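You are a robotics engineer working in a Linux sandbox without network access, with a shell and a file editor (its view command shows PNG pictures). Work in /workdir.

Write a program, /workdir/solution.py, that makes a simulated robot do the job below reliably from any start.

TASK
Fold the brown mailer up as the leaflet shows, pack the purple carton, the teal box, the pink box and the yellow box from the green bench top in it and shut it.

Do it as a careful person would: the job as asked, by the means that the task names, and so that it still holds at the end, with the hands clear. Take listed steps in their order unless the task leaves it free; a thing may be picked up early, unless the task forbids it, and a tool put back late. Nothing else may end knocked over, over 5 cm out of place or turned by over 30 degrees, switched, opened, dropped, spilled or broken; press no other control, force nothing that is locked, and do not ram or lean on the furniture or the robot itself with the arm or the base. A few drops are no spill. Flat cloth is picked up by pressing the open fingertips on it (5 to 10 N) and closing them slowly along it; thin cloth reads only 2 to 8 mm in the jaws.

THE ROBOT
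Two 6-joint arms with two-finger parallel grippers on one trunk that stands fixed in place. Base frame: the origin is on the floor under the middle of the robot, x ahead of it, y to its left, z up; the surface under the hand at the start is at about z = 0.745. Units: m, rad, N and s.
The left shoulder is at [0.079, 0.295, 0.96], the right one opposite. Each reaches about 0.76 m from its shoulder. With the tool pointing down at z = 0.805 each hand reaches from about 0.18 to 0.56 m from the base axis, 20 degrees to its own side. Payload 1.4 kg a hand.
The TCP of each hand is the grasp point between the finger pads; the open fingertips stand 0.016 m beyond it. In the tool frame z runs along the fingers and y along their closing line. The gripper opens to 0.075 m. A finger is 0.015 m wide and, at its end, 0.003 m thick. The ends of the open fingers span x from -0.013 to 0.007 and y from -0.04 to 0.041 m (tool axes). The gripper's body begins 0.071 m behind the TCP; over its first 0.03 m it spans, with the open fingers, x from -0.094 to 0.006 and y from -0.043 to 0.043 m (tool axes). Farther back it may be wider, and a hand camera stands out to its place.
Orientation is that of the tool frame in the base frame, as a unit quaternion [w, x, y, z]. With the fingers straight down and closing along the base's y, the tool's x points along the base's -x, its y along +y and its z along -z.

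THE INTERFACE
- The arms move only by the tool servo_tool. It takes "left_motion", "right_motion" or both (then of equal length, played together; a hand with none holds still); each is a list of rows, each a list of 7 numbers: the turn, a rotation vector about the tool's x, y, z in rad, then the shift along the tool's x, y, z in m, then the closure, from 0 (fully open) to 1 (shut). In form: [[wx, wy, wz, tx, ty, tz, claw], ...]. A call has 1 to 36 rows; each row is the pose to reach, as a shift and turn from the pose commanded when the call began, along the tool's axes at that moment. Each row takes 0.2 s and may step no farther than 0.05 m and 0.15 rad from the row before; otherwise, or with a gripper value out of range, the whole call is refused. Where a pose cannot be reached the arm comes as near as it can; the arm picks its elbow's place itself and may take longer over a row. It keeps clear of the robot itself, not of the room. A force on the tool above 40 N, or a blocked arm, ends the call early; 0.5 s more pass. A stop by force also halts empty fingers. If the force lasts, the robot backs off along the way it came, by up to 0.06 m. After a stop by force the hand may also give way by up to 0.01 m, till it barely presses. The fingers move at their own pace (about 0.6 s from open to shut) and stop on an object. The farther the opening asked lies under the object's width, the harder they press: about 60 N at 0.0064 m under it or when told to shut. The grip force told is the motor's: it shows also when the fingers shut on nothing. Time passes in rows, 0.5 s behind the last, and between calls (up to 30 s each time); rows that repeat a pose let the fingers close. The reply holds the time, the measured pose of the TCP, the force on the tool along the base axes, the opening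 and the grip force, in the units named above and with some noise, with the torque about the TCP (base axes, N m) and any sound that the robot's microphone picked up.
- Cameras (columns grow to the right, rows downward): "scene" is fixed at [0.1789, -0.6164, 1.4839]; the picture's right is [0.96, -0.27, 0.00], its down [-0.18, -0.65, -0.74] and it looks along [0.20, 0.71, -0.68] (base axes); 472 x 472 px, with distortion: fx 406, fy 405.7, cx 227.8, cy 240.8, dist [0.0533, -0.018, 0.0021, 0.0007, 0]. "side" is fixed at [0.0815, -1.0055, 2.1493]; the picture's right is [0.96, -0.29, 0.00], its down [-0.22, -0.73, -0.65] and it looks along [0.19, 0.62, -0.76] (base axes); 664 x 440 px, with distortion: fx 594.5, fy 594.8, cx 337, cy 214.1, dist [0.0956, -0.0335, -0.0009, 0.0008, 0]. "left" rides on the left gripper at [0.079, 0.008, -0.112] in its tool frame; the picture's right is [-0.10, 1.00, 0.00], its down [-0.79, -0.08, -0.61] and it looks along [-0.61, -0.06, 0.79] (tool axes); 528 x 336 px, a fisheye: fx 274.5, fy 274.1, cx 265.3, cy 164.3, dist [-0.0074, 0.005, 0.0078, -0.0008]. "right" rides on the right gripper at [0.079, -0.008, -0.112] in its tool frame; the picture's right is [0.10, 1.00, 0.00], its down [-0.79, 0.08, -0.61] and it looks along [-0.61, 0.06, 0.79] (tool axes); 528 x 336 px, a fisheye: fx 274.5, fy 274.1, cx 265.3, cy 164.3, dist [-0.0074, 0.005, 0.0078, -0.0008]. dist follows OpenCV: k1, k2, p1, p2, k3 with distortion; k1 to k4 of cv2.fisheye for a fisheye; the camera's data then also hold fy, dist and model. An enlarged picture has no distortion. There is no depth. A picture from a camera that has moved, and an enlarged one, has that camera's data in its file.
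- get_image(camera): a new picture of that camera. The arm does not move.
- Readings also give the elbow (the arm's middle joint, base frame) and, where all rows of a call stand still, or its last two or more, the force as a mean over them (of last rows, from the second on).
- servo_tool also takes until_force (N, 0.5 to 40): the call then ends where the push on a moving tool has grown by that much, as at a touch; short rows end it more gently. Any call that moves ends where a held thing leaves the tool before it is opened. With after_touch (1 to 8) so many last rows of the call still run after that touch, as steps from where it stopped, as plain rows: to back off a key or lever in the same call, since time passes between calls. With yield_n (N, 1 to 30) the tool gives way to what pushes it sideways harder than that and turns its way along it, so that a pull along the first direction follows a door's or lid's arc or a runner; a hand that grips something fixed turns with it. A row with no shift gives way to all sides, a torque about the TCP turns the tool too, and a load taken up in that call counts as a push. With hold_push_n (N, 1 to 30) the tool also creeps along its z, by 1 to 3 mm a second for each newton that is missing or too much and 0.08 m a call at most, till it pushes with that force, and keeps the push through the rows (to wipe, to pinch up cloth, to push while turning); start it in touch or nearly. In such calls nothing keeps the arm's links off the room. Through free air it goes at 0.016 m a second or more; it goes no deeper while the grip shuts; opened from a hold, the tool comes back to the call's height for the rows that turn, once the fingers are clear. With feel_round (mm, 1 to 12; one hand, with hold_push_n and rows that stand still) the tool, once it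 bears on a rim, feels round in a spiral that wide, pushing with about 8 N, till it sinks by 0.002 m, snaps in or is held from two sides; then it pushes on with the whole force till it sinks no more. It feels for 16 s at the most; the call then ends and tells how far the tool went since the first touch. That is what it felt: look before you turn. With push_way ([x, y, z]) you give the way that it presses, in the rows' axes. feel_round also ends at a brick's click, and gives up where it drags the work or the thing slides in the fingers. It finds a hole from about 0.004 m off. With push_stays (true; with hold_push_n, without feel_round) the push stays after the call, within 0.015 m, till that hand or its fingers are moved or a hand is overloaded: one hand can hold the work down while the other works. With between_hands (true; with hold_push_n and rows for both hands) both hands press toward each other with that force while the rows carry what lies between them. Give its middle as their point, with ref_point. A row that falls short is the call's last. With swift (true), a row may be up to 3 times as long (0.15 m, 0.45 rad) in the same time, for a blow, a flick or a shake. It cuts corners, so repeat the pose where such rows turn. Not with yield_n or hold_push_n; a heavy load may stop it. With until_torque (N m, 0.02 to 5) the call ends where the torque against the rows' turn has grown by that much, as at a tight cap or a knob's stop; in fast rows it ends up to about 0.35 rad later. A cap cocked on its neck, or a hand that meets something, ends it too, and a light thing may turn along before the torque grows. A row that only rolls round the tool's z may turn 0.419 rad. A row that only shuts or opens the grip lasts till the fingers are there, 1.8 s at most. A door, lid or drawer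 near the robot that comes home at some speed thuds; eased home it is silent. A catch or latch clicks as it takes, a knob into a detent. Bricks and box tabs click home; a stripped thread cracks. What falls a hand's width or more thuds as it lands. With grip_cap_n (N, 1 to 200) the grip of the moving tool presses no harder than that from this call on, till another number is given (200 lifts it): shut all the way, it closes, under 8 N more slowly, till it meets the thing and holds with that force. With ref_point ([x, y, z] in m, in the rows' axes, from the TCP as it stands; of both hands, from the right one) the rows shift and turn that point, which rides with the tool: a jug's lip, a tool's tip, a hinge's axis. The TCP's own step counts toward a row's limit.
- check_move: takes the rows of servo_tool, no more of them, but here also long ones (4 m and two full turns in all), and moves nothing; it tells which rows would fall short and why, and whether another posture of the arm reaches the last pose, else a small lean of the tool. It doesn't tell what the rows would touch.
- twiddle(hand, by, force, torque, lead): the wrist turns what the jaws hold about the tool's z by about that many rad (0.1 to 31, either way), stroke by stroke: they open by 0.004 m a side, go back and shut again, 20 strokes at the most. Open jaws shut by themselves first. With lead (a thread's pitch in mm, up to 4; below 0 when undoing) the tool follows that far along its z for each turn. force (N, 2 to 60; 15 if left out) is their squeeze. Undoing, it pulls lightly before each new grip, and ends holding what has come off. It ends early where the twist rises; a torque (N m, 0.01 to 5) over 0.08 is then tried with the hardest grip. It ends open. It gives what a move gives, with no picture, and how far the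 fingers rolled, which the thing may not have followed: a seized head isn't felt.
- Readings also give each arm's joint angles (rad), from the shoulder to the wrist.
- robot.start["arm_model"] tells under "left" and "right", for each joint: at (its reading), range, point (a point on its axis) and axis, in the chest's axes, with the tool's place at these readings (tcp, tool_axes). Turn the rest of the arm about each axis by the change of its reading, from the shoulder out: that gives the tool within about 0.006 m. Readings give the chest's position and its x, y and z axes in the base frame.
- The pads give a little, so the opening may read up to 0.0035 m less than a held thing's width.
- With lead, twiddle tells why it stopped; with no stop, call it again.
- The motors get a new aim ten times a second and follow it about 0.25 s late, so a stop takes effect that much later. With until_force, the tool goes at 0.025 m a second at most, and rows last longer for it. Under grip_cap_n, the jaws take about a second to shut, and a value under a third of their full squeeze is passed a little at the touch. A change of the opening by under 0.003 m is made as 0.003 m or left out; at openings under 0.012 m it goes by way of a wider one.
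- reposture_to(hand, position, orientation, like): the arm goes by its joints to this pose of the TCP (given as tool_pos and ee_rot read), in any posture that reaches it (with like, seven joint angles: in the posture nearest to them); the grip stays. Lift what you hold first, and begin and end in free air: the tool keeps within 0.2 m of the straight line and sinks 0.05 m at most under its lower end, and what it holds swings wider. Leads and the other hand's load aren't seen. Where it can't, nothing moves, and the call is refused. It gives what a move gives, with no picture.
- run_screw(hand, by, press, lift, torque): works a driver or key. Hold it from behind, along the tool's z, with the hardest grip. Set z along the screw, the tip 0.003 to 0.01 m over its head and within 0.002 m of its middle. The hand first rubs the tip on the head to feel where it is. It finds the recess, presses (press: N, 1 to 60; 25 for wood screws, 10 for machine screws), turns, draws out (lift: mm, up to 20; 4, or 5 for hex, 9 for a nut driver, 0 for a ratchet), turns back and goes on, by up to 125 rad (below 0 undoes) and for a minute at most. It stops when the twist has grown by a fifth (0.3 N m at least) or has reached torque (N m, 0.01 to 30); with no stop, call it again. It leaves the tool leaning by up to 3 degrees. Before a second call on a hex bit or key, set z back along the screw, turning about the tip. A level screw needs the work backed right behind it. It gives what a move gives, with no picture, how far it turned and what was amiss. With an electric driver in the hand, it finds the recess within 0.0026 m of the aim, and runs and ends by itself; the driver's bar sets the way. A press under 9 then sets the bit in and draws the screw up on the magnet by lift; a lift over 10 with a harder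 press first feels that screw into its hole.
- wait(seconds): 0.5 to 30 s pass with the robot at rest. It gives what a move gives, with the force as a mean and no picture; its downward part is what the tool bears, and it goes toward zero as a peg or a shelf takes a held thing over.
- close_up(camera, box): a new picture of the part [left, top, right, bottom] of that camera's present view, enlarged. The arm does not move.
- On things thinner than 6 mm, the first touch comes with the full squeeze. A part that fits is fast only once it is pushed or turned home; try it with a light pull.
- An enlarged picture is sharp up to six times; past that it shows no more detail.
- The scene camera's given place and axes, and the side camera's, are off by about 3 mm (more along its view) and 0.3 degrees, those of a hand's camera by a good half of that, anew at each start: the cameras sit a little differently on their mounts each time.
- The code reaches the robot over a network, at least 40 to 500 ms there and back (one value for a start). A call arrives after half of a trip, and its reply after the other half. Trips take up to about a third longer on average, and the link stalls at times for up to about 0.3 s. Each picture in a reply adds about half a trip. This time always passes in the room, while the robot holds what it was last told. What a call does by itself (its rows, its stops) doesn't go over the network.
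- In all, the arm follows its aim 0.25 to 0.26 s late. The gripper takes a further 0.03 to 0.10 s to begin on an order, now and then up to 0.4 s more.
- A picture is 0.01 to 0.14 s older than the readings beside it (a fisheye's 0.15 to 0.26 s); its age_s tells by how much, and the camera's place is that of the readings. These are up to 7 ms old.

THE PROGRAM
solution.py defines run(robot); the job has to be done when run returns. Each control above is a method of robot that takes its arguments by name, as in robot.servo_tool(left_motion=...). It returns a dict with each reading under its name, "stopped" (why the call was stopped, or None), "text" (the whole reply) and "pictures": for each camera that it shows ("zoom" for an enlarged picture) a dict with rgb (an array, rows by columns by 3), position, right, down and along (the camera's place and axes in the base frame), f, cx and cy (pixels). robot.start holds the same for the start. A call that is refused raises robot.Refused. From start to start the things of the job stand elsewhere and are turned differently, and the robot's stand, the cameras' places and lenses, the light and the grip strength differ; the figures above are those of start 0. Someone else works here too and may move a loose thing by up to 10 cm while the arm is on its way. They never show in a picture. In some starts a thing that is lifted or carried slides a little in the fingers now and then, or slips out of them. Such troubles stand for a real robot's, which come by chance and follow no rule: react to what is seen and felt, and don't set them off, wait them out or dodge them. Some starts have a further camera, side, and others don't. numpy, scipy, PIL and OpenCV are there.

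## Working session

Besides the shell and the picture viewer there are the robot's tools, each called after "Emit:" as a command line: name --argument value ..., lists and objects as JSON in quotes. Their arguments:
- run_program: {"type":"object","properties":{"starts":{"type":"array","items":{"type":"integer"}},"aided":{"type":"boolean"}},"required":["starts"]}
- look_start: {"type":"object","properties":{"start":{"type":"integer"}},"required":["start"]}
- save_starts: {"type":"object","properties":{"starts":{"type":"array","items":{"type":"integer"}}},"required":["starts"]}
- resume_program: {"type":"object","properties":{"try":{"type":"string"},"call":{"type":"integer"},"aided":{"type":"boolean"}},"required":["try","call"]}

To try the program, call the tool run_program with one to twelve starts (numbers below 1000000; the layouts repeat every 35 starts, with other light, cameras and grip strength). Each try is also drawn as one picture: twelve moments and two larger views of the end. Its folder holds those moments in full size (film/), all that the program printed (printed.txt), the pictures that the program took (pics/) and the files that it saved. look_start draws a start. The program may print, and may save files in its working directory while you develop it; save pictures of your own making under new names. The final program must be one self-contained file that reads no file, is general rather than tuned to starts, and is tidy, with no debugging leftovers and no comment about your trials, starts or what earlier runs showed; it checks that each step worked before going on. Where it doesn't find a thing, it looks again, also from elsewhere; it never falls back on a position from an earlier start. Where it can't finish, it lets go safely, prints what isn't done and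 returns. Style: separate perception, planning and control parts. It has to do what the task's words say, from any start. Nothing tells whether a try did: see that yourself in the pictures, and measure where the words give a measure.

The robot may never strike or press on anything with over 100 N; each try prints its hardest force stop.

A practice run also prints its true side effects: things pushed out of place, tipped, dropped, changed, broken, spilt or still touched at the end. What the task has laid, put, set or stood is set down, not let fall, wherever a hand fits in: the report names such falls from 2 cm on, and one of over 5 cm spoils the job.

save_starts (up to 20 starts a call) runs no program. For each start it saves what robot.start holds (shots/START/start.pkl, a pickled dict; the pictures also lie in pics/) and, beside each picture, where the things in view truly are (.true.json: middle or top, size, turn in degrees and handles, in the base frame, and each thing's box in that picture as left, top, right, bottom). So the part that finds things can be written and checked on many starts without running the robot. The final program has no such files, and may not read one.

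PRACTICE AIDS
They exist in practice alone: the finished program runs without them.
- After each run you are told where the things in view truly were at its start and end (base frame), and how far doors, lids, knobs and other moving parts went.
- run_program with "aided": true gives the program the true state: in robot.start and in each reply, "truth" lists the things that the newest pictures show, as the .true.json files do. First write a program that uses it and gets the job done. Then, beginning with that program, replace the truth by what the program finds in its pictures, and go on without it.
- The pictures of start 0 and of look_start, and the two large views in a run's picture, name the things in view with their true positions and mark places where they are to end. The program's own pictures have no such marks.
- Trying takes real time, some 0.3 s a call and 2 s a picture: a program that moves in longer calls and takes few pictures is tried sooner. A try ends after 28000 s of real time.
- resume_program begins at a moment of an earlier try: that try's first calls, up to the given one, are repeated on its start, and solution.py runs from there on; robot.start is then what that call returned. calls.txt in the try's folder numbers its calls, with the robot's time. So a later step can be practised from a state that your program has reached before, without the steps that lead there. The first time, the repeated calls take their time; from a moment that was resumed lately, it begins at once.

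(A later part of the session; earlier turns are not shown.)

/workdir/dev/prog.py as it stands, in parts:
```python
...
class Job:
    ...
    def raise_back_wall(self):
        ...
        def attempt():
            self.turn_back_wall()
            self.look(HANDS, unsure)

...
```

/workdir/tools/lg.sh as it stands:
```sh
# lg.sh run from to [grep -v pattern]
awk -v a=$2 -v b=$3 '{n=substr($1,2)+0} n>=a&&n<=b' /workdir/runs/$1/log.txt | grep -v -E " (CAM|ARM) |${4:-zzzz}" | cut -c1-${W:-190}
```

```bash
cd /workdir; W=150 sh tools/lg.sh 069_start0 201 260 "raise_front_wall l|look " | grep -v "lift_front_edge [lr](\(61 -97 \(16\|8\|72\)\|1[0-9][0-9]\)"; grep -c stroke runs/069_start0/log.txt; grep "LOOK" runs/069_start0/log.txt | cut -c1-90 | tail -22
```

```text
#206 318s LOOK raise_front_wall d(1.8 -0.5 0.2) f=12/13 mis 0.009 0.2s 
#207 322s push_front_wall l(-25 32 25)e(-3 -1 0) r(154 -278 180)e(-1 -1 -2) | 
#208 325s push_front_wall l(-25 32 1)e(3 -0 1)F(0 0 -20) | 
#209 330s push_front_wall r(52 -141 29)e(0 -8 -6) | 
#210 331s push_front_wall r(52 -141 7)e(-1 -2 -3) | 
#211 332s push_front_wall r(52 -141 7)e(-1 3 2) | 
#212 333s push_front_wall r(52 -141 7)e(-0 -7 -3) | 
#213 335s push_over l(-25 32 1)e(2 -1 1)F(-0 -1 -20) r(52 -107 32)e(0 -12 -4)F(0 2 3) | f=30
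#214 337s push_over l(-25 32 1)e(2 -0 1)F(-0 -3 -20) r(52 -78 54)e(-0 9 7)F(0 5 1) | f=84
#215 339s push_over l(-25 32 1)e(2 -0 1)F(-0 -3 -20) r(52 -44 56)e(-4 20 12)r(4 1 2)F(-0 5 -2) | f=52
#216 341s push_over l(-25 32 1)e(3 0 1)F(0 -1 -20) r(52 -17 39)e(-5 4 -2)F(-0 2 -2) | 
#218 357s push_front_wall l(-25 32 1)e(2 -0 0)F(0 0 -20) r(52 -82 53)e(-2 2 1) | 
#219 362s push_front_wall r(154 -278 180)e(0 -0 -0) | 
#220 364s push_front_wall l(-25 32 111)e(7 2 1) | 
#225 367s LOOK raise_front_wall d(1.1 0.9 0.6) f=49/52 mis 0.010 0.2s 
#226 372s push_front_wall l(-25 32 25)e(-4 -4 -3) r(153 -281 180)e(-1 -1 -2) | 
#227 374s push_front_wall l(-25 32 1)e(1 -2 0)F(0 0 -20) | 
#228 380s push_front_wall r(52 -121 62)e(-0 -4 -5) | 
#229 381s push_front_wall r(52 -121 40)e(-1 0 -2) | 
#230 382s push_front_wall r(52 -121 40)e(-1 1 -1) | 
#231 384s push_over l(-25 32 1)e(2 -2 1)F(-0 -3 -20) r(52 -78 54)e(-4 31 20)r(7 -0 2)F(0 4 1) | 
#232 386s push_over l(-25 32 1)e(3 -2 1)F(-0 -1 -20) r(52 -44 56)e(-4 15 6)r(3 0 2)F(0 2 -1) | 
#233 388s push_over l(-25 32 1)e(3 -1 2)F(-0 -1 -20) r(52 -17 39)e(-4 3 -3)F(0 2 -2) | 
#235 404s push_front_wall l(-25 32 1)e(1 -2 1)F(0 0 -20) r(52 -82 53)e(0 0 -1) | 
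#236 408s push_front_wall r(153 -281 180)e(2 -2 -1) | 
#237 411s push_front_wall l(-25 32 111)e(6 1 2) | 
#242 414s LOOK raise_front_wall d(1.1 0.9 0.5) f=49/52 mis 0.008 0.2s 
#243 419s push_front_wall l(-25 32 25)e(-2 -4 -1) r(153 -280 180)e(-1 -1 -4) | 
#244 421s push_front_wall l(-25 32 1)e(3 -2 1)F(0 0 -20) | 
#245 426s push_front_wall r(52 -121 62)e(-1 -5 -4) | 
#246 428s push_front_wall r(52 -121 40)e(-3 0 -1) | 
#247 429s push_front_wall r(52 -121 40)e(0 3 4) | 
#248 430s push_front_wall r(52 -121 40)e(-1 -2 -2) | 
#249 432s push_over l(-25 32 1)e(2 -2 1)F(-0 -3 -20) r(52 -78 54)e(-2 32 22)r(7 -0 1)F(-0 4 1) | 
#250 434s push_over l(-25 32 1)e(2 -2 1)F(0 -1 -20) r(52 -44 56)e(-3 14 6)r(3 0 1)F(-0 2 -1) | 
#251 435s push_over l(-25 32 1)e(2 -2 1)F(0 -1 -20) r(52 -17 39)e(-4 3 -3)F(0 2 -2) | 
#253 451s push_front_wall l(-25 32 1)e(3 -2 2)F(0 0 -20) r(52 -82 53)e(-0 1 0) | 
#254 456s push_front_wall r(153 -280 180)e(1 -2 -1) | 
#255 459s push_front_wall l(-25 32 111)e(4 -1 1) | 
42
#5 2s LOOK calibrate d(3.7 8.2 1.3)  mis 0.046 0.1s 
#50 52s LOOK calibrate_fixed_cameras d(0.4 0.1 0.0)  mis 0.004 0.1s 
#115 180s LOOK raise_front_wall d(-0.4 -0.1 0.0)  mis 0.007 0.1s 
#124 192s LOOK stroke d(-0.5 -0.5 -0.0)  mis 0.007 0.1s 
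#133 205s LOOK stroke d(-0.7 -0.9 -0.1)  mis 0.008 0.1s 
#142 217s LOOK stroke d(-1.0 -0.1 0.5)  mis 0.007 0.1s 
#151 232s LOOK stroke d(-1.1 1.7 -0.5)  mis 0.008 0.1s 
#160 244s LOOK stroke d(-1.0 1.2 0.2)  mis 0.006 0.1s 
#169 257s LOOK stroke d(0.9 -0.4 -0.1)  mis 0.011 0.1s 
#178 269s LOOK stroke d(1.1 1.4 0.6)  mis 0.008 0.1s 
#192 293s LOOK raise_front_wall d(-0.8 -0.3 0.5) f=3/4 mis 0.007 0.3s 
#206 318s LOOK raise_front_wall d(1.8 -0.5 0.2) f=12/13 mis 0.009 0.2s 
#225 367s LOOK raise_front_wall d(1.1 0.9 0.6) f=49/52 mis 0.010 0.2s 
#242 414s LOOK raise_front_wall d(1.1 0.9 0.5) f=49/52 mis 0.008 0.2s 
#261 462s LOOK raise_front_wall d(0.8 1.1 0.5) f=49/52 mis 0.009 0.2s 
#279 510s LOOK raise_front_wall d(1.3 1.7 0.5) f=49/52 mis 0.007 0.2s 
#297 558s LOOK raise_front_wall d(1.3 0.6 0.5) f=49/52 mis 0.007 0.2s 
#314 605s LOOK raise_front_wall d(0.1 1.3 0.5) f=49/52 mis 0.008 0.2s 
#331 651s LOOK raise_front_wall d(-0.7 -0.0 0.6) f=51/52 mis 0.007 0.2s 
```

```bash
cd /workdir; grep -n "STEP" runs/069_start24/log.txt | cut -c1-60; W=170 sh tools/lg.sh 069_start24 140 330 "raise_front_wall l|look |stroke|find|CAM" | sed 's/lift_front_edge/lfe/; s/push_front_wall/pfw/; s/turn_back_wall/tbw/'
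```

```text
1:#0 0s == STEP find the mailer and the boxes | M(458 -6 1 -
61:#57 85s == STEP clear the boxes out of the way | 
118:#114 237s == STEP raise the front wall | 
158:#174 367s == STEP raise the back wall | 
174:#195 437s == STEP fold the ears in | 
213:#244 568s == STEP roll the side walls in | 
#141 285s lfe r(165 -273 180)e(-2 -2 -3) | 
#142 288s lfe l(61 -97 16)e(-3 -2 1) | 
#143 290s lfe l(61 -97 8)e(0 -2 2) | 
#144 291s lfe l(61 -97 7)e(0 1 0) | 
#145 294s lfe l(61 -97 -1)e(3 -3 5)F(0 0 -18) | 
#146 296s lfe l(61 -95 -1)e(3 -4 5)F(0 0 -18)w66.9 | 
#147 299s lfe l(61 -86 19)e(2 -4 5)F(0 0 -14)w64.0 | f=35
#148 302s lfe l(61 -90 12)e(3 -5 6)F(0 0 -18)w64.0 | f=22
#149 305s lfe l(61 -97 72)e(2 -5 -2) | f=12
#155 309s LOOK raise_front_wall d(-0.9 0.5 -0.0) f=8/12 mis 0.004 0.3s 
#156 317s pfw l(-25 32 25)e(-5 -4 -4) r(165 -271 180)e(-1 -2 -1) | 
#157 320s pfw l(-25 32 1)e(1 -2 1)F(0 0 -20) | 
#158 325s pfw r(52 -141 29)e(-5 -10 -4) | 
#159 327s pfw r(52 -141 7)e(-7 -1 -1) | 
#160 328s pfw r(52 -141 7)e(1 -1 -1) | 
#161 331s push_over l(-25 32 1)e(1 -4 2)F(-0 -1 -20) r(52 -107 32)e(6 -10 -1)F(-0 2 3) | f=33
#162 333s push_over l(-25 32 1)e(-1 -5 0)F(0 -3 -20) r(52 -78 54)e(3 5 6)F(0 5 1) | f=80
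#163 336s push_over l(-25 32 1)e(-0 -5 1)F(0 -3 -20) r(52 -44 56)e(0 11 3)F(0 5 -2) | f=114
#164 338s push_over l(-25 32 1)e(-0 -4 1)F(-0 -1 -20) r(52 -17 39)e(-1 5 5)F(-0 2 -3) | Rfe=-4 f=137 Lfe=-4
#166 354s pfw l(-25 32 1)e(-0 -5 1)F(0 0 -20) r(52 -82 53)e(-0 1 2) | Rfe=-1 f=82 Lfe=-1
#167 360s pfw r(165 -271 180)e(-1 1 5) | 
#168 363s pfw l(-25 32 111)e(7 1 3) | 
#174 367s LOOK raise_front_wall d(-0.3 -1.0 -0.3) f=80/82 mis 0.004 0.2s 
#174 367s == STEP raise the back wall | 
#175 374s tbw l(-224 90 180)e(1 1 -2) | 
#176 378s grasp r(45 -67 47)e(-0 0 -5) | 
#177 379s grasp r(45 -67 47)e(-2 3 -3) | 
#178 381s grasp r(45 -67 47)e(1 -1 -3) | 
#179 383s shut r(45 -67 47)e(1 -1 -2)w2.4 | f=80 M(381 35 2 -46 0)
#180 384s tbw r(50 -62 50)e(3 -1 -3)w2.4 | M(383 35 4 -42 1)
#181 386s tbw r(82 -44 136)e(2 3 1)w2.4 | f=72 M(405 35 99 -43 25)
#182 391s tbw l(-108 111 116)e(1 1 2) | 
#183 393s shut l(-108 111 116)e(3 4 1)w2.0 | f=75 M(404 34 102 -43 24)
#184 399s release r(165 -269 180)e(1 0 2) | Lbe=-2 M(403 34 99 -44 25)
#186 408s tbw l(-52 120 34)e(-1 -12 5)r(-0 -2 -3)F(0 0 -5)w2.2 | b=137 M(413 35 2 -87 1)
#188 428s tbw l(-118 63 50)e(6 4 7)F(0 0 -1)w2.0 | b=87 Lwing=-2 M(428 36 2 -84 1)
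#189 434s release l(-229 -112 180)e(-0 4 -2) | 
#190 437s raise_back_wall l(-164 -99 230)e(-1 1 1) r(206 -112 230)e(-1 2 3) | 
#195 437s LOOK raise_back_wall d(-0.3 -0.8 -0.7) f=74/75 b=79/87 mis 0.014 0.4s 
#195 437s == STEP fold the ears in | 
#196 445s hold_front_wall r(292 -151 180)e(1 -1 -2) | 
#197 449s grasp r(65 -66 26)e(2 -3 -2) | b=79
#198 451s grasp r(65 -66 26)e(-2 -1 -1) | 
#199 452s grasp r(65 -66 26)e(1 1 -1) | 
#200 454s shut r(65 -66 26)e(2 1 -1)w2.0 | 
#201 456s bring r(94 -108 29)e(-3 6 2)w2.0 | f=87 M(391 3 5 -89 2)
#202 458s bring r(65 -59 27)e(-3 -5 -2)F(0 0 -14)w2.0 | f=90 b=77 M(384 -2 2 -89 0)
#205 458s LOOK fold_ears d(-1.2 0.7 -0.8) b=77/77 mis 0.004 0.1s 
#206 464s fold_ear l(-135 -74 20)e(0 -1 -4) | 
#207 469s fold_ear l(-63 -34 20)e(2 -5 -1)F(1 -1 -0) | Lfe=164
#208 472s fold_ear l(-122 -29 20)e(-1 -3 -1) | Lfe=90
#209 474s fold_ear l(-192 -29 100)e(1 11 3) | 
#210 480s fold_ear l(-135 78 17)e(2 2 7) | 
#211 486s fold_ear l(-63 41 27)e(-1 2 2)F(1 1 -0) | b=64 Lbe=141
#212 489s fold_ear l(-122 33 26)e(1 3 2) | Lbe=77
#213 491s fold_ear l(-192 33 106)e(-1 2 -1) | 
#214 494s fold_ears l(-263 -89 180)e(1 3 1) | 
#215 500s release r(267 -82 180)e(1 2 3) | 
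#216 504s fold_ears l(-198 -73 230)e(-0 -0 1) r(172 -68 230)e(0 1 3) | 
#220 504s LOOK fold_ears d(-0.6 -0.3 -0.2) f=81/91 b=66/65 Lfe=105/90 Lbe=87/77 mis 0.006 0.6s !! OFF
#221 511s hold_front_wall l(-265 -91 180)e(-0 -0 -4) | 
#222 515s grasp l(-65 -63 27)e(1 -0 -0) | f=82 Lfe=88 b=66
#223 517s shut l(-65 -63 27)e(3 -1 -0)w2.0 | 
#224 519s bring l(-66 -59 29)e(5 8 1)w2.0 | f=86 M(395 -4 4 -89 2)
#225 521s bring l(-65 -59 27)e(5 3 0)F(0 0 -14)w2.0 | f=89 M(389 -2 2 -90 0)
#229 521s LOOK fold_ears d(0.6 -1.3 0.0) b=66/67 mis 0.003 0.1s 
#230 527s fold_ear r(135 -74 20)e(-3 -8 -3) | 
#231 532s fold_ear r(63 -34 20)e(-3 -2 -0)F(-1 -1 -0) | Rfe=162
#232 536s fold_ear r(122 -29 20)e(2 0 -1) | Rfe=89
#233 538s fold_ear r(192 -29 100)e(-3 2 4) | 
#234 544s fold_ear r(135 81 13)e(-0 0 2) | Rbe=4
#235 549s fold_ear r(63 46 30)e(0 4 -0)F(-1 1 -1) | Rbe=144 b=63
#236 552s fold_ear r(122 38 30)e(-1 2 2) | Rbe=78
#237 555s fold_ear r(192 38 110)e(-0 1 -3) | 
#238 558s fold_ears r(265 -84 180)e(-2 2 4) | 
#239 564s release l(-265 -93 180)e(1 2 2) | 
#240 568s fold_ears l(-200 -77 230)e(-0 -1 2) r(170 -71 230)e(-1 2 6) | 
#244 568s LOOK fold_ears d(0.8 0.5 -0.2) f=86/89 b=64/64 Rfe=85/89 Rbe=77/78 mis 0.002 0.6s 
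#244 568s == STEP roll the side walls in | 
#245 574s hold_back_ear l(-263 -96 180)e(-0 3 -1) | 
#246 578s grasp l(-101 48 39)e(1 2 -0) | f=82
#247 579s grasp l(-101 48 39)e(3 1 -1) | 
#248 581s grasp l(-101 48 39)e(2 -1 -3) | 
#249 583s shut l(-101 48 39)e(1 -1 -4)w2.0 | 
#250 584s bring l(-97 27 32)e(2 -10 -4)w2.0 | b=87 Lbe=86 M(379 -7 2 -88 1)
#251 586s bring l(-96 32 30)e(2 -5 -3)F(0 0 -4)w2.0 | b=89 M(384 -4 2 -88 0)
#255 586s LOOK hold_back_ear d(1.7 0.3 -1.0) b=90/90 mis 0.003 0.1s 
#256 594s roll_side l(-100 32 47)e(-1 -5 -4)w2.0 r(275 -10 14)e(-0 1 -3) | Louter=3 b=82 M(387 -7 21 -86 8)
#257 596s roll_side r(215 -10 14)e(-1 -3 -3) | 
#258 598s roll_side l(-96 32 30)e(5 -1 -3)F(0 0 -9)w2.2 r(212 -10 26)e(2 -1 -3) | Router=14 Rtop=8 Rinner=7 Louter=1 b=90 M(390 -12 2 -86 1)
#259 602s roll_side r(71 -10 103)e(-1 -3 -3)F(-0 0 -1) | 
#260 606s roll_side r(90 -10 26)e(11 -10 -10)r(-2 -2 -0)F(1 -0 -3) | Router=3 Rtop=33
#261 608s roll_side r(95 -10 38)e(12 1 -10)w2.0 | Rfe=86 Lfe=84 M(394 -14 8 -85 4)
#262 610s roll_side r(95 -10 38)e(-1 -13 -26)r(-4 0 1)F(0 0 -24)w2.6 | Rfe=89 f=90 M(386 -12 1 -89 0)
#263 612s roll_side r(95 -10 28)e(1 -15 -20)r(-4 0 1)F(0 0 -24)w2.6 | f=92
#264 615s roll_side r(95 -10 18)e(2 -14 -10)r(-4 0 0)F(0 0 -21)w2.6 | 
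#265 617s roll_side r(95 -10 8)e(2 -12 -2)r(-3 0 0)F(0 0 -16)w2.9 | 
#266 619s roll_side r(95 -10 12)e(9 -10 -5)r(-3 -0 -0)w2.0 | 
#267 623s release r(261 -85 180)e(-1 -1 2) | f=80
#268 627s release l(-269 -85 180)e(-3 5 -2) | Rinner=-1
#269 631s roll_sides l(-204 -70 230)e(3 -1 1) r(166 -70 230)e(-2 2 4) | 
#273 631s LOOK roll_sides d(1.6 -0.5 -0.1) Router=2/3 Rtop=-3/33 Rinner=40/-1 f=84/80 b=79/90 mis 0.002 0.8s !! OFF
#274 638s hold_back_ear l(-279 -84 180)e(1 1 -3) | 
#275 642s grasp l(-96 32 31)e(1 -2 -1) | b=80 Lbe=77
#276 643s grasp l(-96 32 31)e(3 -2 -0) | 
#277 644s grasp l(-96 32 31)e(2 -1 -1) | 
#278 646s shut l(-96 32 31)e(0 -1 -1)w2.0 | Lbe=88 M(389 -17 2 -88 0)
#279 648s bring l(-109 33 32)e(2 -3 -1)w2.0 | M(388 -6 2 -87 1)
#280 649s bring l(-96 32 30)e(4 -3 -0)F(0 0 -4)w2.2 | Lbe=86
#284 649s LOOK hold_back_ear d(0.1 -1.0 -0.9) b=79/80 mis 0.003 0.1s 
#285 657s roll_side l(-100 32 47)e(-1 -3 -5)w2.0 r(275 -10 14)e(2 1 -2) | b=73 Lbe=58 M(439 -21 8 -59 5)
#286 659s roll_side r(215 -10 14)e(-1 -1 -1) | 
#287 661s roll_side l(-96 32 30)e(10 7 0)r(1 -3 2)F(0 0 -9)w2.2 r(212 -10 26)e(-2 1 1) | b=80 Lbe=65 M(443 -30 2 -63 0)
#288 666s roll_side r(71 -10 103)e(-1 -3 -1)F(-0 0 -1) | 
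#289 669s roll_side r(90 -10 26)e(10 -10 -7)F(1 0 -3) | f=85
#290 671s roll_side r(95 -10 38)e(-2 1 2) | f=82
#291 673s roll_side r(95 -10 38)e(35 -64 -35)r(-15 -7 1)F(0 0 -24) | f=76
#292 676s roll_side r(95 -10 28)e(50 -92 -31)r(-19 -9 2)F(0 0 -24) | f=50
#293 678s roll_side r(95 -10 18)e(51 -92 -21)r(-19 -10 2)F(0 0 -21) | 
#294 680s roll_side r(95 -10 8)e(52 -92 -10)r(-19 -10 2)F(0 0 -16) | 
#295 682s roll_side r(95 -10 12)e(6 -12 3)r(-3 -1 2) | f=86
#296 686s release r(258 -93 180)e(1 3 3) | f=82
#297 690s release l(-272 -82 180)e(3 8 -2) | 
#298 694s roll_sides l(-207 -69 230)e(-0 -0 1) r(163 -76 230)e(-1 2 2) | 
#302 694s LOOK roll_sides d(-1.3 -2.2 -0.6) Router=5/3 Rtop=-2/33 Rinner=34/-1 f=86/82 b=78/81 mis 0.004 0.8s !! OFF
#303 701s hold_back_ear l(-327 -8 180)e(-1 -0 -4) | 
#304 705s grasp l(-96 39 35)e(3 -4 11) | b=92 Lbe=61 M(460 -31 3 -70 1)
#305 706s grasp l(-96 39 35)e(4 -1 12) | M(463 -31 4 -70 1)
#306 708s grasp l(-96 39 35)e(5 -1 12) | 
#307 710s shut l(-96 39 35)e(0 -1 -3) | b=80 Lbe=72 M(470 -34 1 -72 0)
#307 710s !! PRINT Trying again: the left hand has missed its hold.
#308 711s let_go l(-96 39 35)e(1 -1 -3) r(76 -174 230)e(-2 4 6) | 
#309 713s let_go l(-97 9 87)e(8 3 4) | Lfe=90 M(471 -37 1 -72 0)
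#310 716s let_go l(-327 -8 180)e(4 2 0) | 
#311 719s let_go r(156 -226 180)e(-1 -0 -2) | 
#312 723s roll_sides l(-261 -21 230)e(-0 -0 2) r(76 -174 230)e(-1 2 3) | 
#316 723s LOOK roll_sides d(-0.1 -2.1 -0.8) Router=5/3 Rtop=30/33 Rinner=-1/-1 f=91/81 b=78/79 mis 0.003 0.7s 
#316 723s !! PRINT Stopped in roll the side walls in: the right side wall is not locked
#317 728s let_go l(-271 -82 230)e(1 -1 3) r(84 -185 230)e(-2 3 4) | 
#318 731s let_go l(-338 -78 180)e(-1 1 -4) | 
#319 734s let_go r(171 -226 180)e(-0 -3 -1) | 
```

```bash
cd /workdir; wc -l src/*.py; cat src/1_geometry.py src/2_models.py
```

```text
   135 src/1_geometry.py
   251 src/2_models.py
   302 src/3_perception.py
   375 src/4_planning.py
   210 src/5_control.py
   657 src/6_job.py
   147 src/hook.py
  2077 total
"""Folds the flat mailer, packs the four small boxes into it and shuts it.

Lengths are in mm, forces in N and angles in degrees, but joints are in rad. A pose is a 4 x 4
matrix. The mailer's frame lies under the middle of its base: x runs to its right, y to its lid.

Parts: geometry, models, perception, planning, control, and the job that joins them.
"""
import itertools
import re

import cv2
import numpy as np
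from scipy.optimize import least_squares
from scipy.spatial.transform import Rotation


class Failed(Exception):
    """A step did not do what it was meant to."""


# ======================================================================================
# Geometry
# ======================================================================================

BENCH_HEIGHT = 745.0
X, Y, Z = np.eye(3)


def sind(angle):
    return np.sin(np.radians(angle))


def cosd(angle):
    return np.cos(np.radians(angle))


def wrapped(angle, period=360):
    return (angle + period / 2) % period - period / 2


def length(vector):
    return np.linalg.norm(vector, axis=-1)


def unit(vector):
    return np.asarray(vector, float) / (length(vector)[..., None] + 1e-12)


def lookup(value, rows):
    """Interpolates the further columns of a table at a value of its first."""
    columns = np.array(rows, float).T
    return [np.interp(value, columns[0], column) for column in columns[1:]]


def rotation(vector):
    return cv2.Rodrigues(np.array(vector, float))[0]


def rotation_vector(matrix):
    return Rotation.from_matrix(matrix[:3, :3]).as_rotvec()


def pose(axes=np.eye(3), origin=(0, 0, 0)):
    matrix = np.eye(4)
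    matrix[:3, :3], matrix[:3, 3] = axes, origin
    return matrix


def shift(x=0, y=0, z=0):
    return pose(origin=(x, y, z))


def turn_about(point, axis, angle):
    axes = rotation(unit(axis) * np.radians(angle))
    return pose(axes, point - axes @ point)


def inverse(matrix):
    return pose(matrix[:3, :3].T, -matrix[:3, :3].T @ matrix[:3, 3])


def carried(matrix, points):
    return np.asarray(points, float) @ matrix[:3, :3].T + matrix[:3, 3]


def between(first, second, share):
    axes = first[:3, :3] @ rotation(share * rotation_vector(inverse(first) @ second))
    return pose(axes, first[:3, 3] * (1 - share) + second[:3, 3] * share)


def apart(first, second):
    """The distance and the angle between two poses."""
    step = inverse(first) @ second
    return length(step[:3, 3]), np.degrees(length(rotation_vector(step)))


def axes_along(z, x):
    """Axes with the given z, and their x as near to the given x as it can be."""
    z = unit(z)
    x = unit(x - z * (z @ x))
    return np.column_stack([x, np.cross(z, x), z])


def leaning(lean, azimuth, roll):
    """Axes of a tool whose body leans toward the azimuth; at roll 180 its camera hangs below."""
    toward = X * cosd(azimuth) + Y * sind(azimuth)
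    upright = axes_along(-toward * sind(lean) - Z * cosd(lean), Z * sind(lean) - toward * cosd(lean))
    return upright @ rotation(Z * np.radians(roll))


def on_bench(x, y, yaw, height=0):
    return pose(rotation(Z * np.radians(yaw)), (x, y, BENCH_HEIGHT + height))


def bench_place(matrix):
    """x, y and yaw of a pose."""
    return matrix[0, 3], matrix[1, 3], np.degrees(np.arctan2(matrix[1, 0], matrix[0, 0]))


def along_outline(corners, spacing):
    """Points along a closed outline, its corners among them."""
    corners = np.array(corners, float)
    return np.vstack([np.linspace(a, b, int(length(b - a) // spacing) + 1, endpoint=False)
                      for a, b in zip(corners, np.roll(corners, -1, axis=0))])


def depth_in(outline, point):
    """How far a point lies inside an outline; negative outside."""
    return cv2.pointPolygonTest(np.float32(outline), (float(point[0]), float(point[1])), True)


def in_space(points):
    return np.column_stack([points, np.zeros(len(points))])


# ======================================================================================
# Models: the arms, the mailer and the boxes
# ======================================================================================

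HANDS = ("left", "right")
OTHER = {"left": "right", "right": "left"}
SIDE = {"left": -1, "right": 1}         # along the mailer's x when it faces the robot
WIDEST = 75.0
TIP = shift(-1, 0, 16)                  # from the TCP to the middle of the fingertips
CAMERA_IN_TIP = np.array([80.0, 0, -128])
JOINTS = [0, 1, 3, 4, 5, 6]             # the readings that belong to real joints


class Arm:
    """The kinematics of one arm, with the errors of its readings."""

    # Joint offsets, sag of three joints, shift and turn of the foot and of the camera's mount, and play.
    ERROR_SIZES = np.array([.02, .03, .03, .08, .03, .04, .05, .08, .1,
                            15, 15, 6, .005, .005, .04, 2, 2, 3, .003, .003, .003, .004, .002, .006])
    GIVE = 0.078                                                    # unread bending, as a share of the lag
    PLAY_LAG = np.array([4, 12, 10, 12, 12, 12]) / 1000             # the lag that takes up the play
    CENTRE = np.array([350.0, 0, 780])

    def __init__(self, hand, start):
        model, chest = start["arm_model"][hand], np.array(start["chest position"])
        self.side = SIDE[hand]
        self.points = (np.array(model["point"])[JOINTS] + chest) * 1000
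        self.axes = unit(np.array(model["axis"])[JOINTS])
        self.home = np.array(model["at"])[JOINTS]
        self.low, self.high = np.array(model["range"])[JOINTS].T
        tool_axes = Rotation.from_matrix(np.array(model["tool_axes"]).T).as_matrix()
        self.home_tip = pose(tool_axes, (model["tcp"] + chest) * 1000) @ TIP
        self.shoulder = np.append(self.points[0, :2], self.points[1, 2])
        self.errors = np.zeros(len(self.ERROR_SIZES))

    def chain(self, joints):
        """The tip's pose as it is read, and a point on each joint's axis and that axis."""
        moved, points, axes = np.eye(4), [], []
        for point, axis, angle in zip(self.points, self.axes, joints - self.home):
            points.append(carried(moved, point))
            axes.append(moved[:3, :3] @ axis)
            turn = rotation(axis * angle)
            moved = moved @ pose(turn, point - turn @ point)
        return moved @ self.home_tip, np.array(points), np.array(axes)

    def torques(self, joints, force, torque):
        """The joint torques (N mm) that exert a force and a torque at the tip."""
        tip, points, axes = self.chain(joints)
        return np.cross(axes, tip[:3, 3] - points) @ force + axes @ torque

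    def sag_load(self, joints):
        """The weight's torque (N m) on the three joints that sag, less its usual value."""
        tip, points, axes = self.chain(joints)
        centres = [points[1:3].mean(0), points[2:4].mean(0), points[4], carried(tip, (-43, 0, -116))]
        torque = np.zeros(6)
        for centre, mass, bearers in zip(centres, (1.4, 1.0, 0.7, 0.9), (2, 3, 4, 6)):
            lever = (centre - points[:bearers]) / 1000
            torque[:bearers] -= 9.81 * mass * (axes[:bearers, 0] * lever[:, 1] - axes[:bearers, 1] * lever[:, 0])
        return torque[1:4] - (8, 5, 0.8)

    def foot(self, errors):
        axes = rotation(errors[12:15])
        return pose(axes, errors[9:12] + self.CENTRE - axes @ self.CENTRE)

    @staticmethod
    def mount(errors):
        return pose(rotation(errors[18:21]), errors[15:18])

    def unread(self, lag, errors=None):
        """How far the links trail their readings, when these trail their orders by a lag."""
        errors = self.errors if errors is None else errors
        return self.GIVE * lag + errors[[21, 22, 22, 23, 23, 23]] * np.clip(lag / self.PLAY_LAG, -1, 1)

    def true_tip(self, joints, errors=None, load=None):
        errors = self.errors if errors is None else errors
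        load = self.sag_load(joints) if load is None else load
        bent = joints + errors[:6] + np.r_[0, errors[6:9] * load / 100, 0, 0]
        return self.foot(errors) @ self.chain(bent)[0]

    def calibrate(self, sightings):
        """Fits the errors to sightings: joint readings, their lag, and the tip's pose as its camera saw it."""
        loads = [self.sag_load(joints) for joints, _, _ in sightings]

        def misses(errors):
            rows = []
            for (joints, lag, seen), load in zip(sightings, loads):
                miss = inverse(seen) @ self.true_tip(joints - self.unread(lag, errors), errors, load) @ self.mount(errors)
                rows.append(np.r_[miss[:3, 3], 200 * cv2.Rodrigues(miss[:3, :3])[0].ravel()])
            return np.array(rows)

        self.errors = least_squares(lambda errors: np.r_[misses(errors).ravel() * 2, errors / self.ERROR_SIZES],
                                    self.errors, x_scale=self.ERROR_SIZES, method="lm", xtol=1e-3).x
        return length(misses(self.errors))

    def rough_joints(self, tips):
        """Joint angles for many tip poses, in closed form, and how far they keep from the limits."""
        axes, along = tips[:, :3, :3], tips[:, :3, 2]
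        wrist = tips[:, :3, 3] + axes @ (-43, 0, -182.3) - self.shoulder
        swing = np.arctan2(wrist[:, 1], wrist[:, 0])
        outward = np.column_stack([np.cos(swing), np.sin(swing), 0 * swing])
        sideways = np.arcsin(np.clip((along * np.cross(Z, outward)).sum(1), -1, 1))
        pitch = np.arctan2(-along[:, 2], (along * outward).sum(1))
        pitch = np.where(pitch < -1.6, pitch + 2 * np.pi, pitch)
        out, up = length(wrist[:, :2]) - 20 - 74 * np.cos(pitch), wrist[:, 2] + 74 * np.sin(pitch)
        upper, lower, crank = 264.0, np.hypot(245, 60), np.arctan2(60, 245)
        bend = np.arccos(np.clip((out ** 2 + up ** 2 - upper ** 2 - lower ** 2) / (2 * upper * lower), -1, 1))
        lift = np.arctan2(out, up) - np.arctan2(lower * np.sin(bend), upper + lower * np.cos(bend))
        unrolled = -np.sin(pitch)[:, None] * outward - np.cos(pitch)[:, None] * Z
        roll = np.arctan2((axes[:, :, 0] * np.cross(along, unrolled)).sum(1), (axes[:, :, 0] * unrolled).sum(1))
        joints = np.column_stack([self.side * swing, lift, bend + crank, pitch - lift - bend - crank + np.pi / 2,
                                  np.pi / 2 - self.side * sideways, self.side * roll])
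        return joints, np.minimum(np.minimum(joints - self.low, self.high - joints).min(1), bend - 0.2)

    def margins(self, tips):
        return self.rough_joints(np.array(tips))[1]

    def halfway(self, first, second):
        """A pose between two others, with the wrist turned the way that its joints allow."""
        joints = self.rough_joints(np.array([first, second]))[0].mean(0)
        return pose(self.chain(joints)[0][:3, :3], between(first, second, .5)[:3, 3])

    def joints_for(self, tip):
        """The joint readings at which the fingertips truly are at a pose."""
        asked = tip
        for _ in range(3):
            joints = self.rough_joints(asked[None])[0][0]
            reached = self.true_tip(joints)
            asked = tip @ inverse(reached) @ asked
        joints = self.rough_joints(asked[None])[0][0]
        if length((reached - tip)[:3, 3]) > 8 or (joints < self.low - .05).any() or (joints > self.high + .05).any():
            raise Failed("a pose is out of reach")
        return joints


CARD = 2.8


def mailer_panels():
    """Each panel's parent, its outline in the flat blank, and a point and the axis of its hinge."""
    ear = [(95, 62.4), (146, 62.4), (150, 66.4), (150, 109.3), (125.3, 123.2), (95, 125.6)]
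    panels = {
        "base": (None, [(-98.2, -59), (98.2, -59), (98.2, 59), (-98.2, 59)], None, None),
        "front": ("base", [(-95, -127), (-11, -127), (-9.5, -121.5), (-5.5, -117.5), (0, -116), (5.5, -117.5),
                           (9.5, -121.5), (11, -127), (95, -127), (95, -59), (-95, -59)], -59 * Y, -X),
        "back": ("base", [(-95, 59), (95, 59), (95, 127), (-95, 127)], 59 * Y, X),
        "lid": ("back", [(-87.4, 127), (87.4, 127), (87.4, 242), (-87.4, 242)], 127 * Y, X),
        "tuck": ("lid", [(-82.6, 242), (82.6, 242), (82.6, 283), (81, 291), (76.5, 298), (70, 302.3), (62, 304),
                         (-62, 304), (-70, 302.3), (-76.5, 298), (-81, 291), (-82.6, 283)], 242 * Y, X),
    }
    on_the_right = {
        "front ear": ("front", 95, [(x, -y) for x, y in ear[::-1]]),
        "back ear": ("back", 95, ear),
        "outer": ("base", 98.2, [(98.2, -59), (104, -60.4), (166.2, -60.4), (166.2, 60.4), (104, 60.4), (98.2, 59)]),
        "top": ("outer", 166.2, [(166.2, -56.3), (173.2, -56.1), (173.2, 56.1), (166.2, 56.3)]),
        "inner": ("top", 173.2, [(173.2, -56.1), (239.5, -53.4), (239.5, -43), (242.4, -41), (242.4, -21.5),
                                 (239.5, -19.5), (239.5, 19.5), (242.4, 21.5), (242.4, 41), (239.5, 43),
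                                 (239.5, 53.4), (173.2, 56.1)]),
        "wing": ("lid", 87.4, [(87.4, 130), (96, 131), (107, 135.5), (117, 142.5), (127, 152), (137, 164),
                               (146.2, 178.5), (146.2, 215), (87.4, 235.5)]),
    }
    for (name, (parent, hinge, outline)), (hand, side) in itertools.product(on_the_right.items(), SIDE.items()):
        parent = f"{hand} {parent}" if parent in on_the_right else parent
        panels[f"{hand} {name}"] = (parent, [(side * x, y) for x, y in outline[::side]], side * hinge * X, -side * Y)
    return panels


PANELS = mailer_panels()
WALLS_UP = {"front": 90, "back": 90}


def panel_poses(angles):
    """For each panel the pose that takes its place in the blank to its place after folding."""
    poses = {"base": shift(z=CARD / 2)}
    for name, (parent, _, point, axis) in PANELS.items():
        if parent:
            angle = angles.get(name, 0)
            poses[name] = poses[parent] @ turn_about(point, axis, angle) if angle else poses[parent]
    return poses


def folded(points, angles):
    """Joins points that are given per panel, in the blank, after folding."""
    poses = panel_poses(angles)
    return np.vstack([carried(poses[name], part) for name, part in points.items()])


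def blank_border():
    """Points on the flat blank's border and the outward normals there."""
    points, normals = [], []
    for name, (_, outline, _, _) in PANELS.items():
        corners = along_outline(outline, 6)
        for a, b in zip(corners, np.roll(corners, -1, axis=0)):
            middle, normal = (a + b) / 2, unit([b[1] - a[1], a[0] - b[0]])
            if length(b - a) > 3 and all(depth_in(other[1], middle + 0.7 * normal) < 0 for other in PANELS.values()):
                points.append(middle)
                normals.append(normal)
    return in_space(points), in_space(normals)


def inner_points(spacing, margin):
    """A grid of points on each panel that is wide enough for one."""
    grid = list(itertools.product(np.arange(-225, 226, spacing), np.arange(-110, 300, spacing)))
    points = {name: [point for point in grid if depth_in(panel[1], point) >= margin] for name, panel in PANELS.items()}
    return {name: in_space(part) for name, part in points.items() if part}


BORDER, BORDER_NORMALS = blank_border()
OUTLINES = {name: in_space(along_outline(panel[1], 60)) for name, panel in PANELS.items()}
SURFACE = inner_points(25, 4)
BLANK_MIDDLE = 55 * Y

# The edges that are cut across the flutes show as dark lines, even in front of other card.
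FLUTED_EDGES = {"front": in_space([(x, -127) for x in range(-90, 91, 5) if abs(x) > 12])}
for _hand, (_wall, _way) in itertools.product(HANDS, (("front", -1), ("back", 1))):
    _xs = np.arange(100, 150, 3)
    _ys = np.interp(_xs, (95, 125.3, 150), (125.6, 123.2, 109.3))
    FLUTED_EDGES[f"{_hand} {_wall} ear"] = in_space(np.column_stack([SIDE[_hand] * _xs, _way * _ys]))


class Box:
    """One of the things to pack. Its frame lies under its middle, with x along its length."""

    def __init__(self, name, size):
        self.name, self.size = name, np.array(size, float)
        self.colour = name.split()[0]
        self.radius = length(self.size[:2]) / 2
        self.corners = np.array(list(itertools.product((-.5, .5), (-.5, .5), (0, 1)))) * self.size
        self.place = None
        self.packed = False


class Bench:
    """The room on the bench. A window sill stands out over its left end."""

    SILL_DEPTH, SILL_UNDERSIDE = 62, 855

    def __init__(self, front, back, left):
        self.front, self.back, self.left = front, back, left
        aside = float(np.clip(left - 570, -70, 0))
        self.parking_row = 440 + aside
        # Where the mailer lies for each job. At first it is turned, so that its lid keeps clear of the leaflet.
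        self.for_front = on_bench(np.clip(back - 265, 372, 385), 40 + aside / 3, -42)
        self.for_back = on_bench(np.clip(back - 265, 372, 385), 40 + aside, -42)
        self.for_folding = on_bench(387, 0, -90)
        self.for_left_side = on_bench(387, aside, -90)


BOX_SIZES = {"purple carton": (82, 28, 28), "teal box": (56, 40, 16), "pink box": (62, 42, 17),
             "yellow box": (52, 38, 16)}
```

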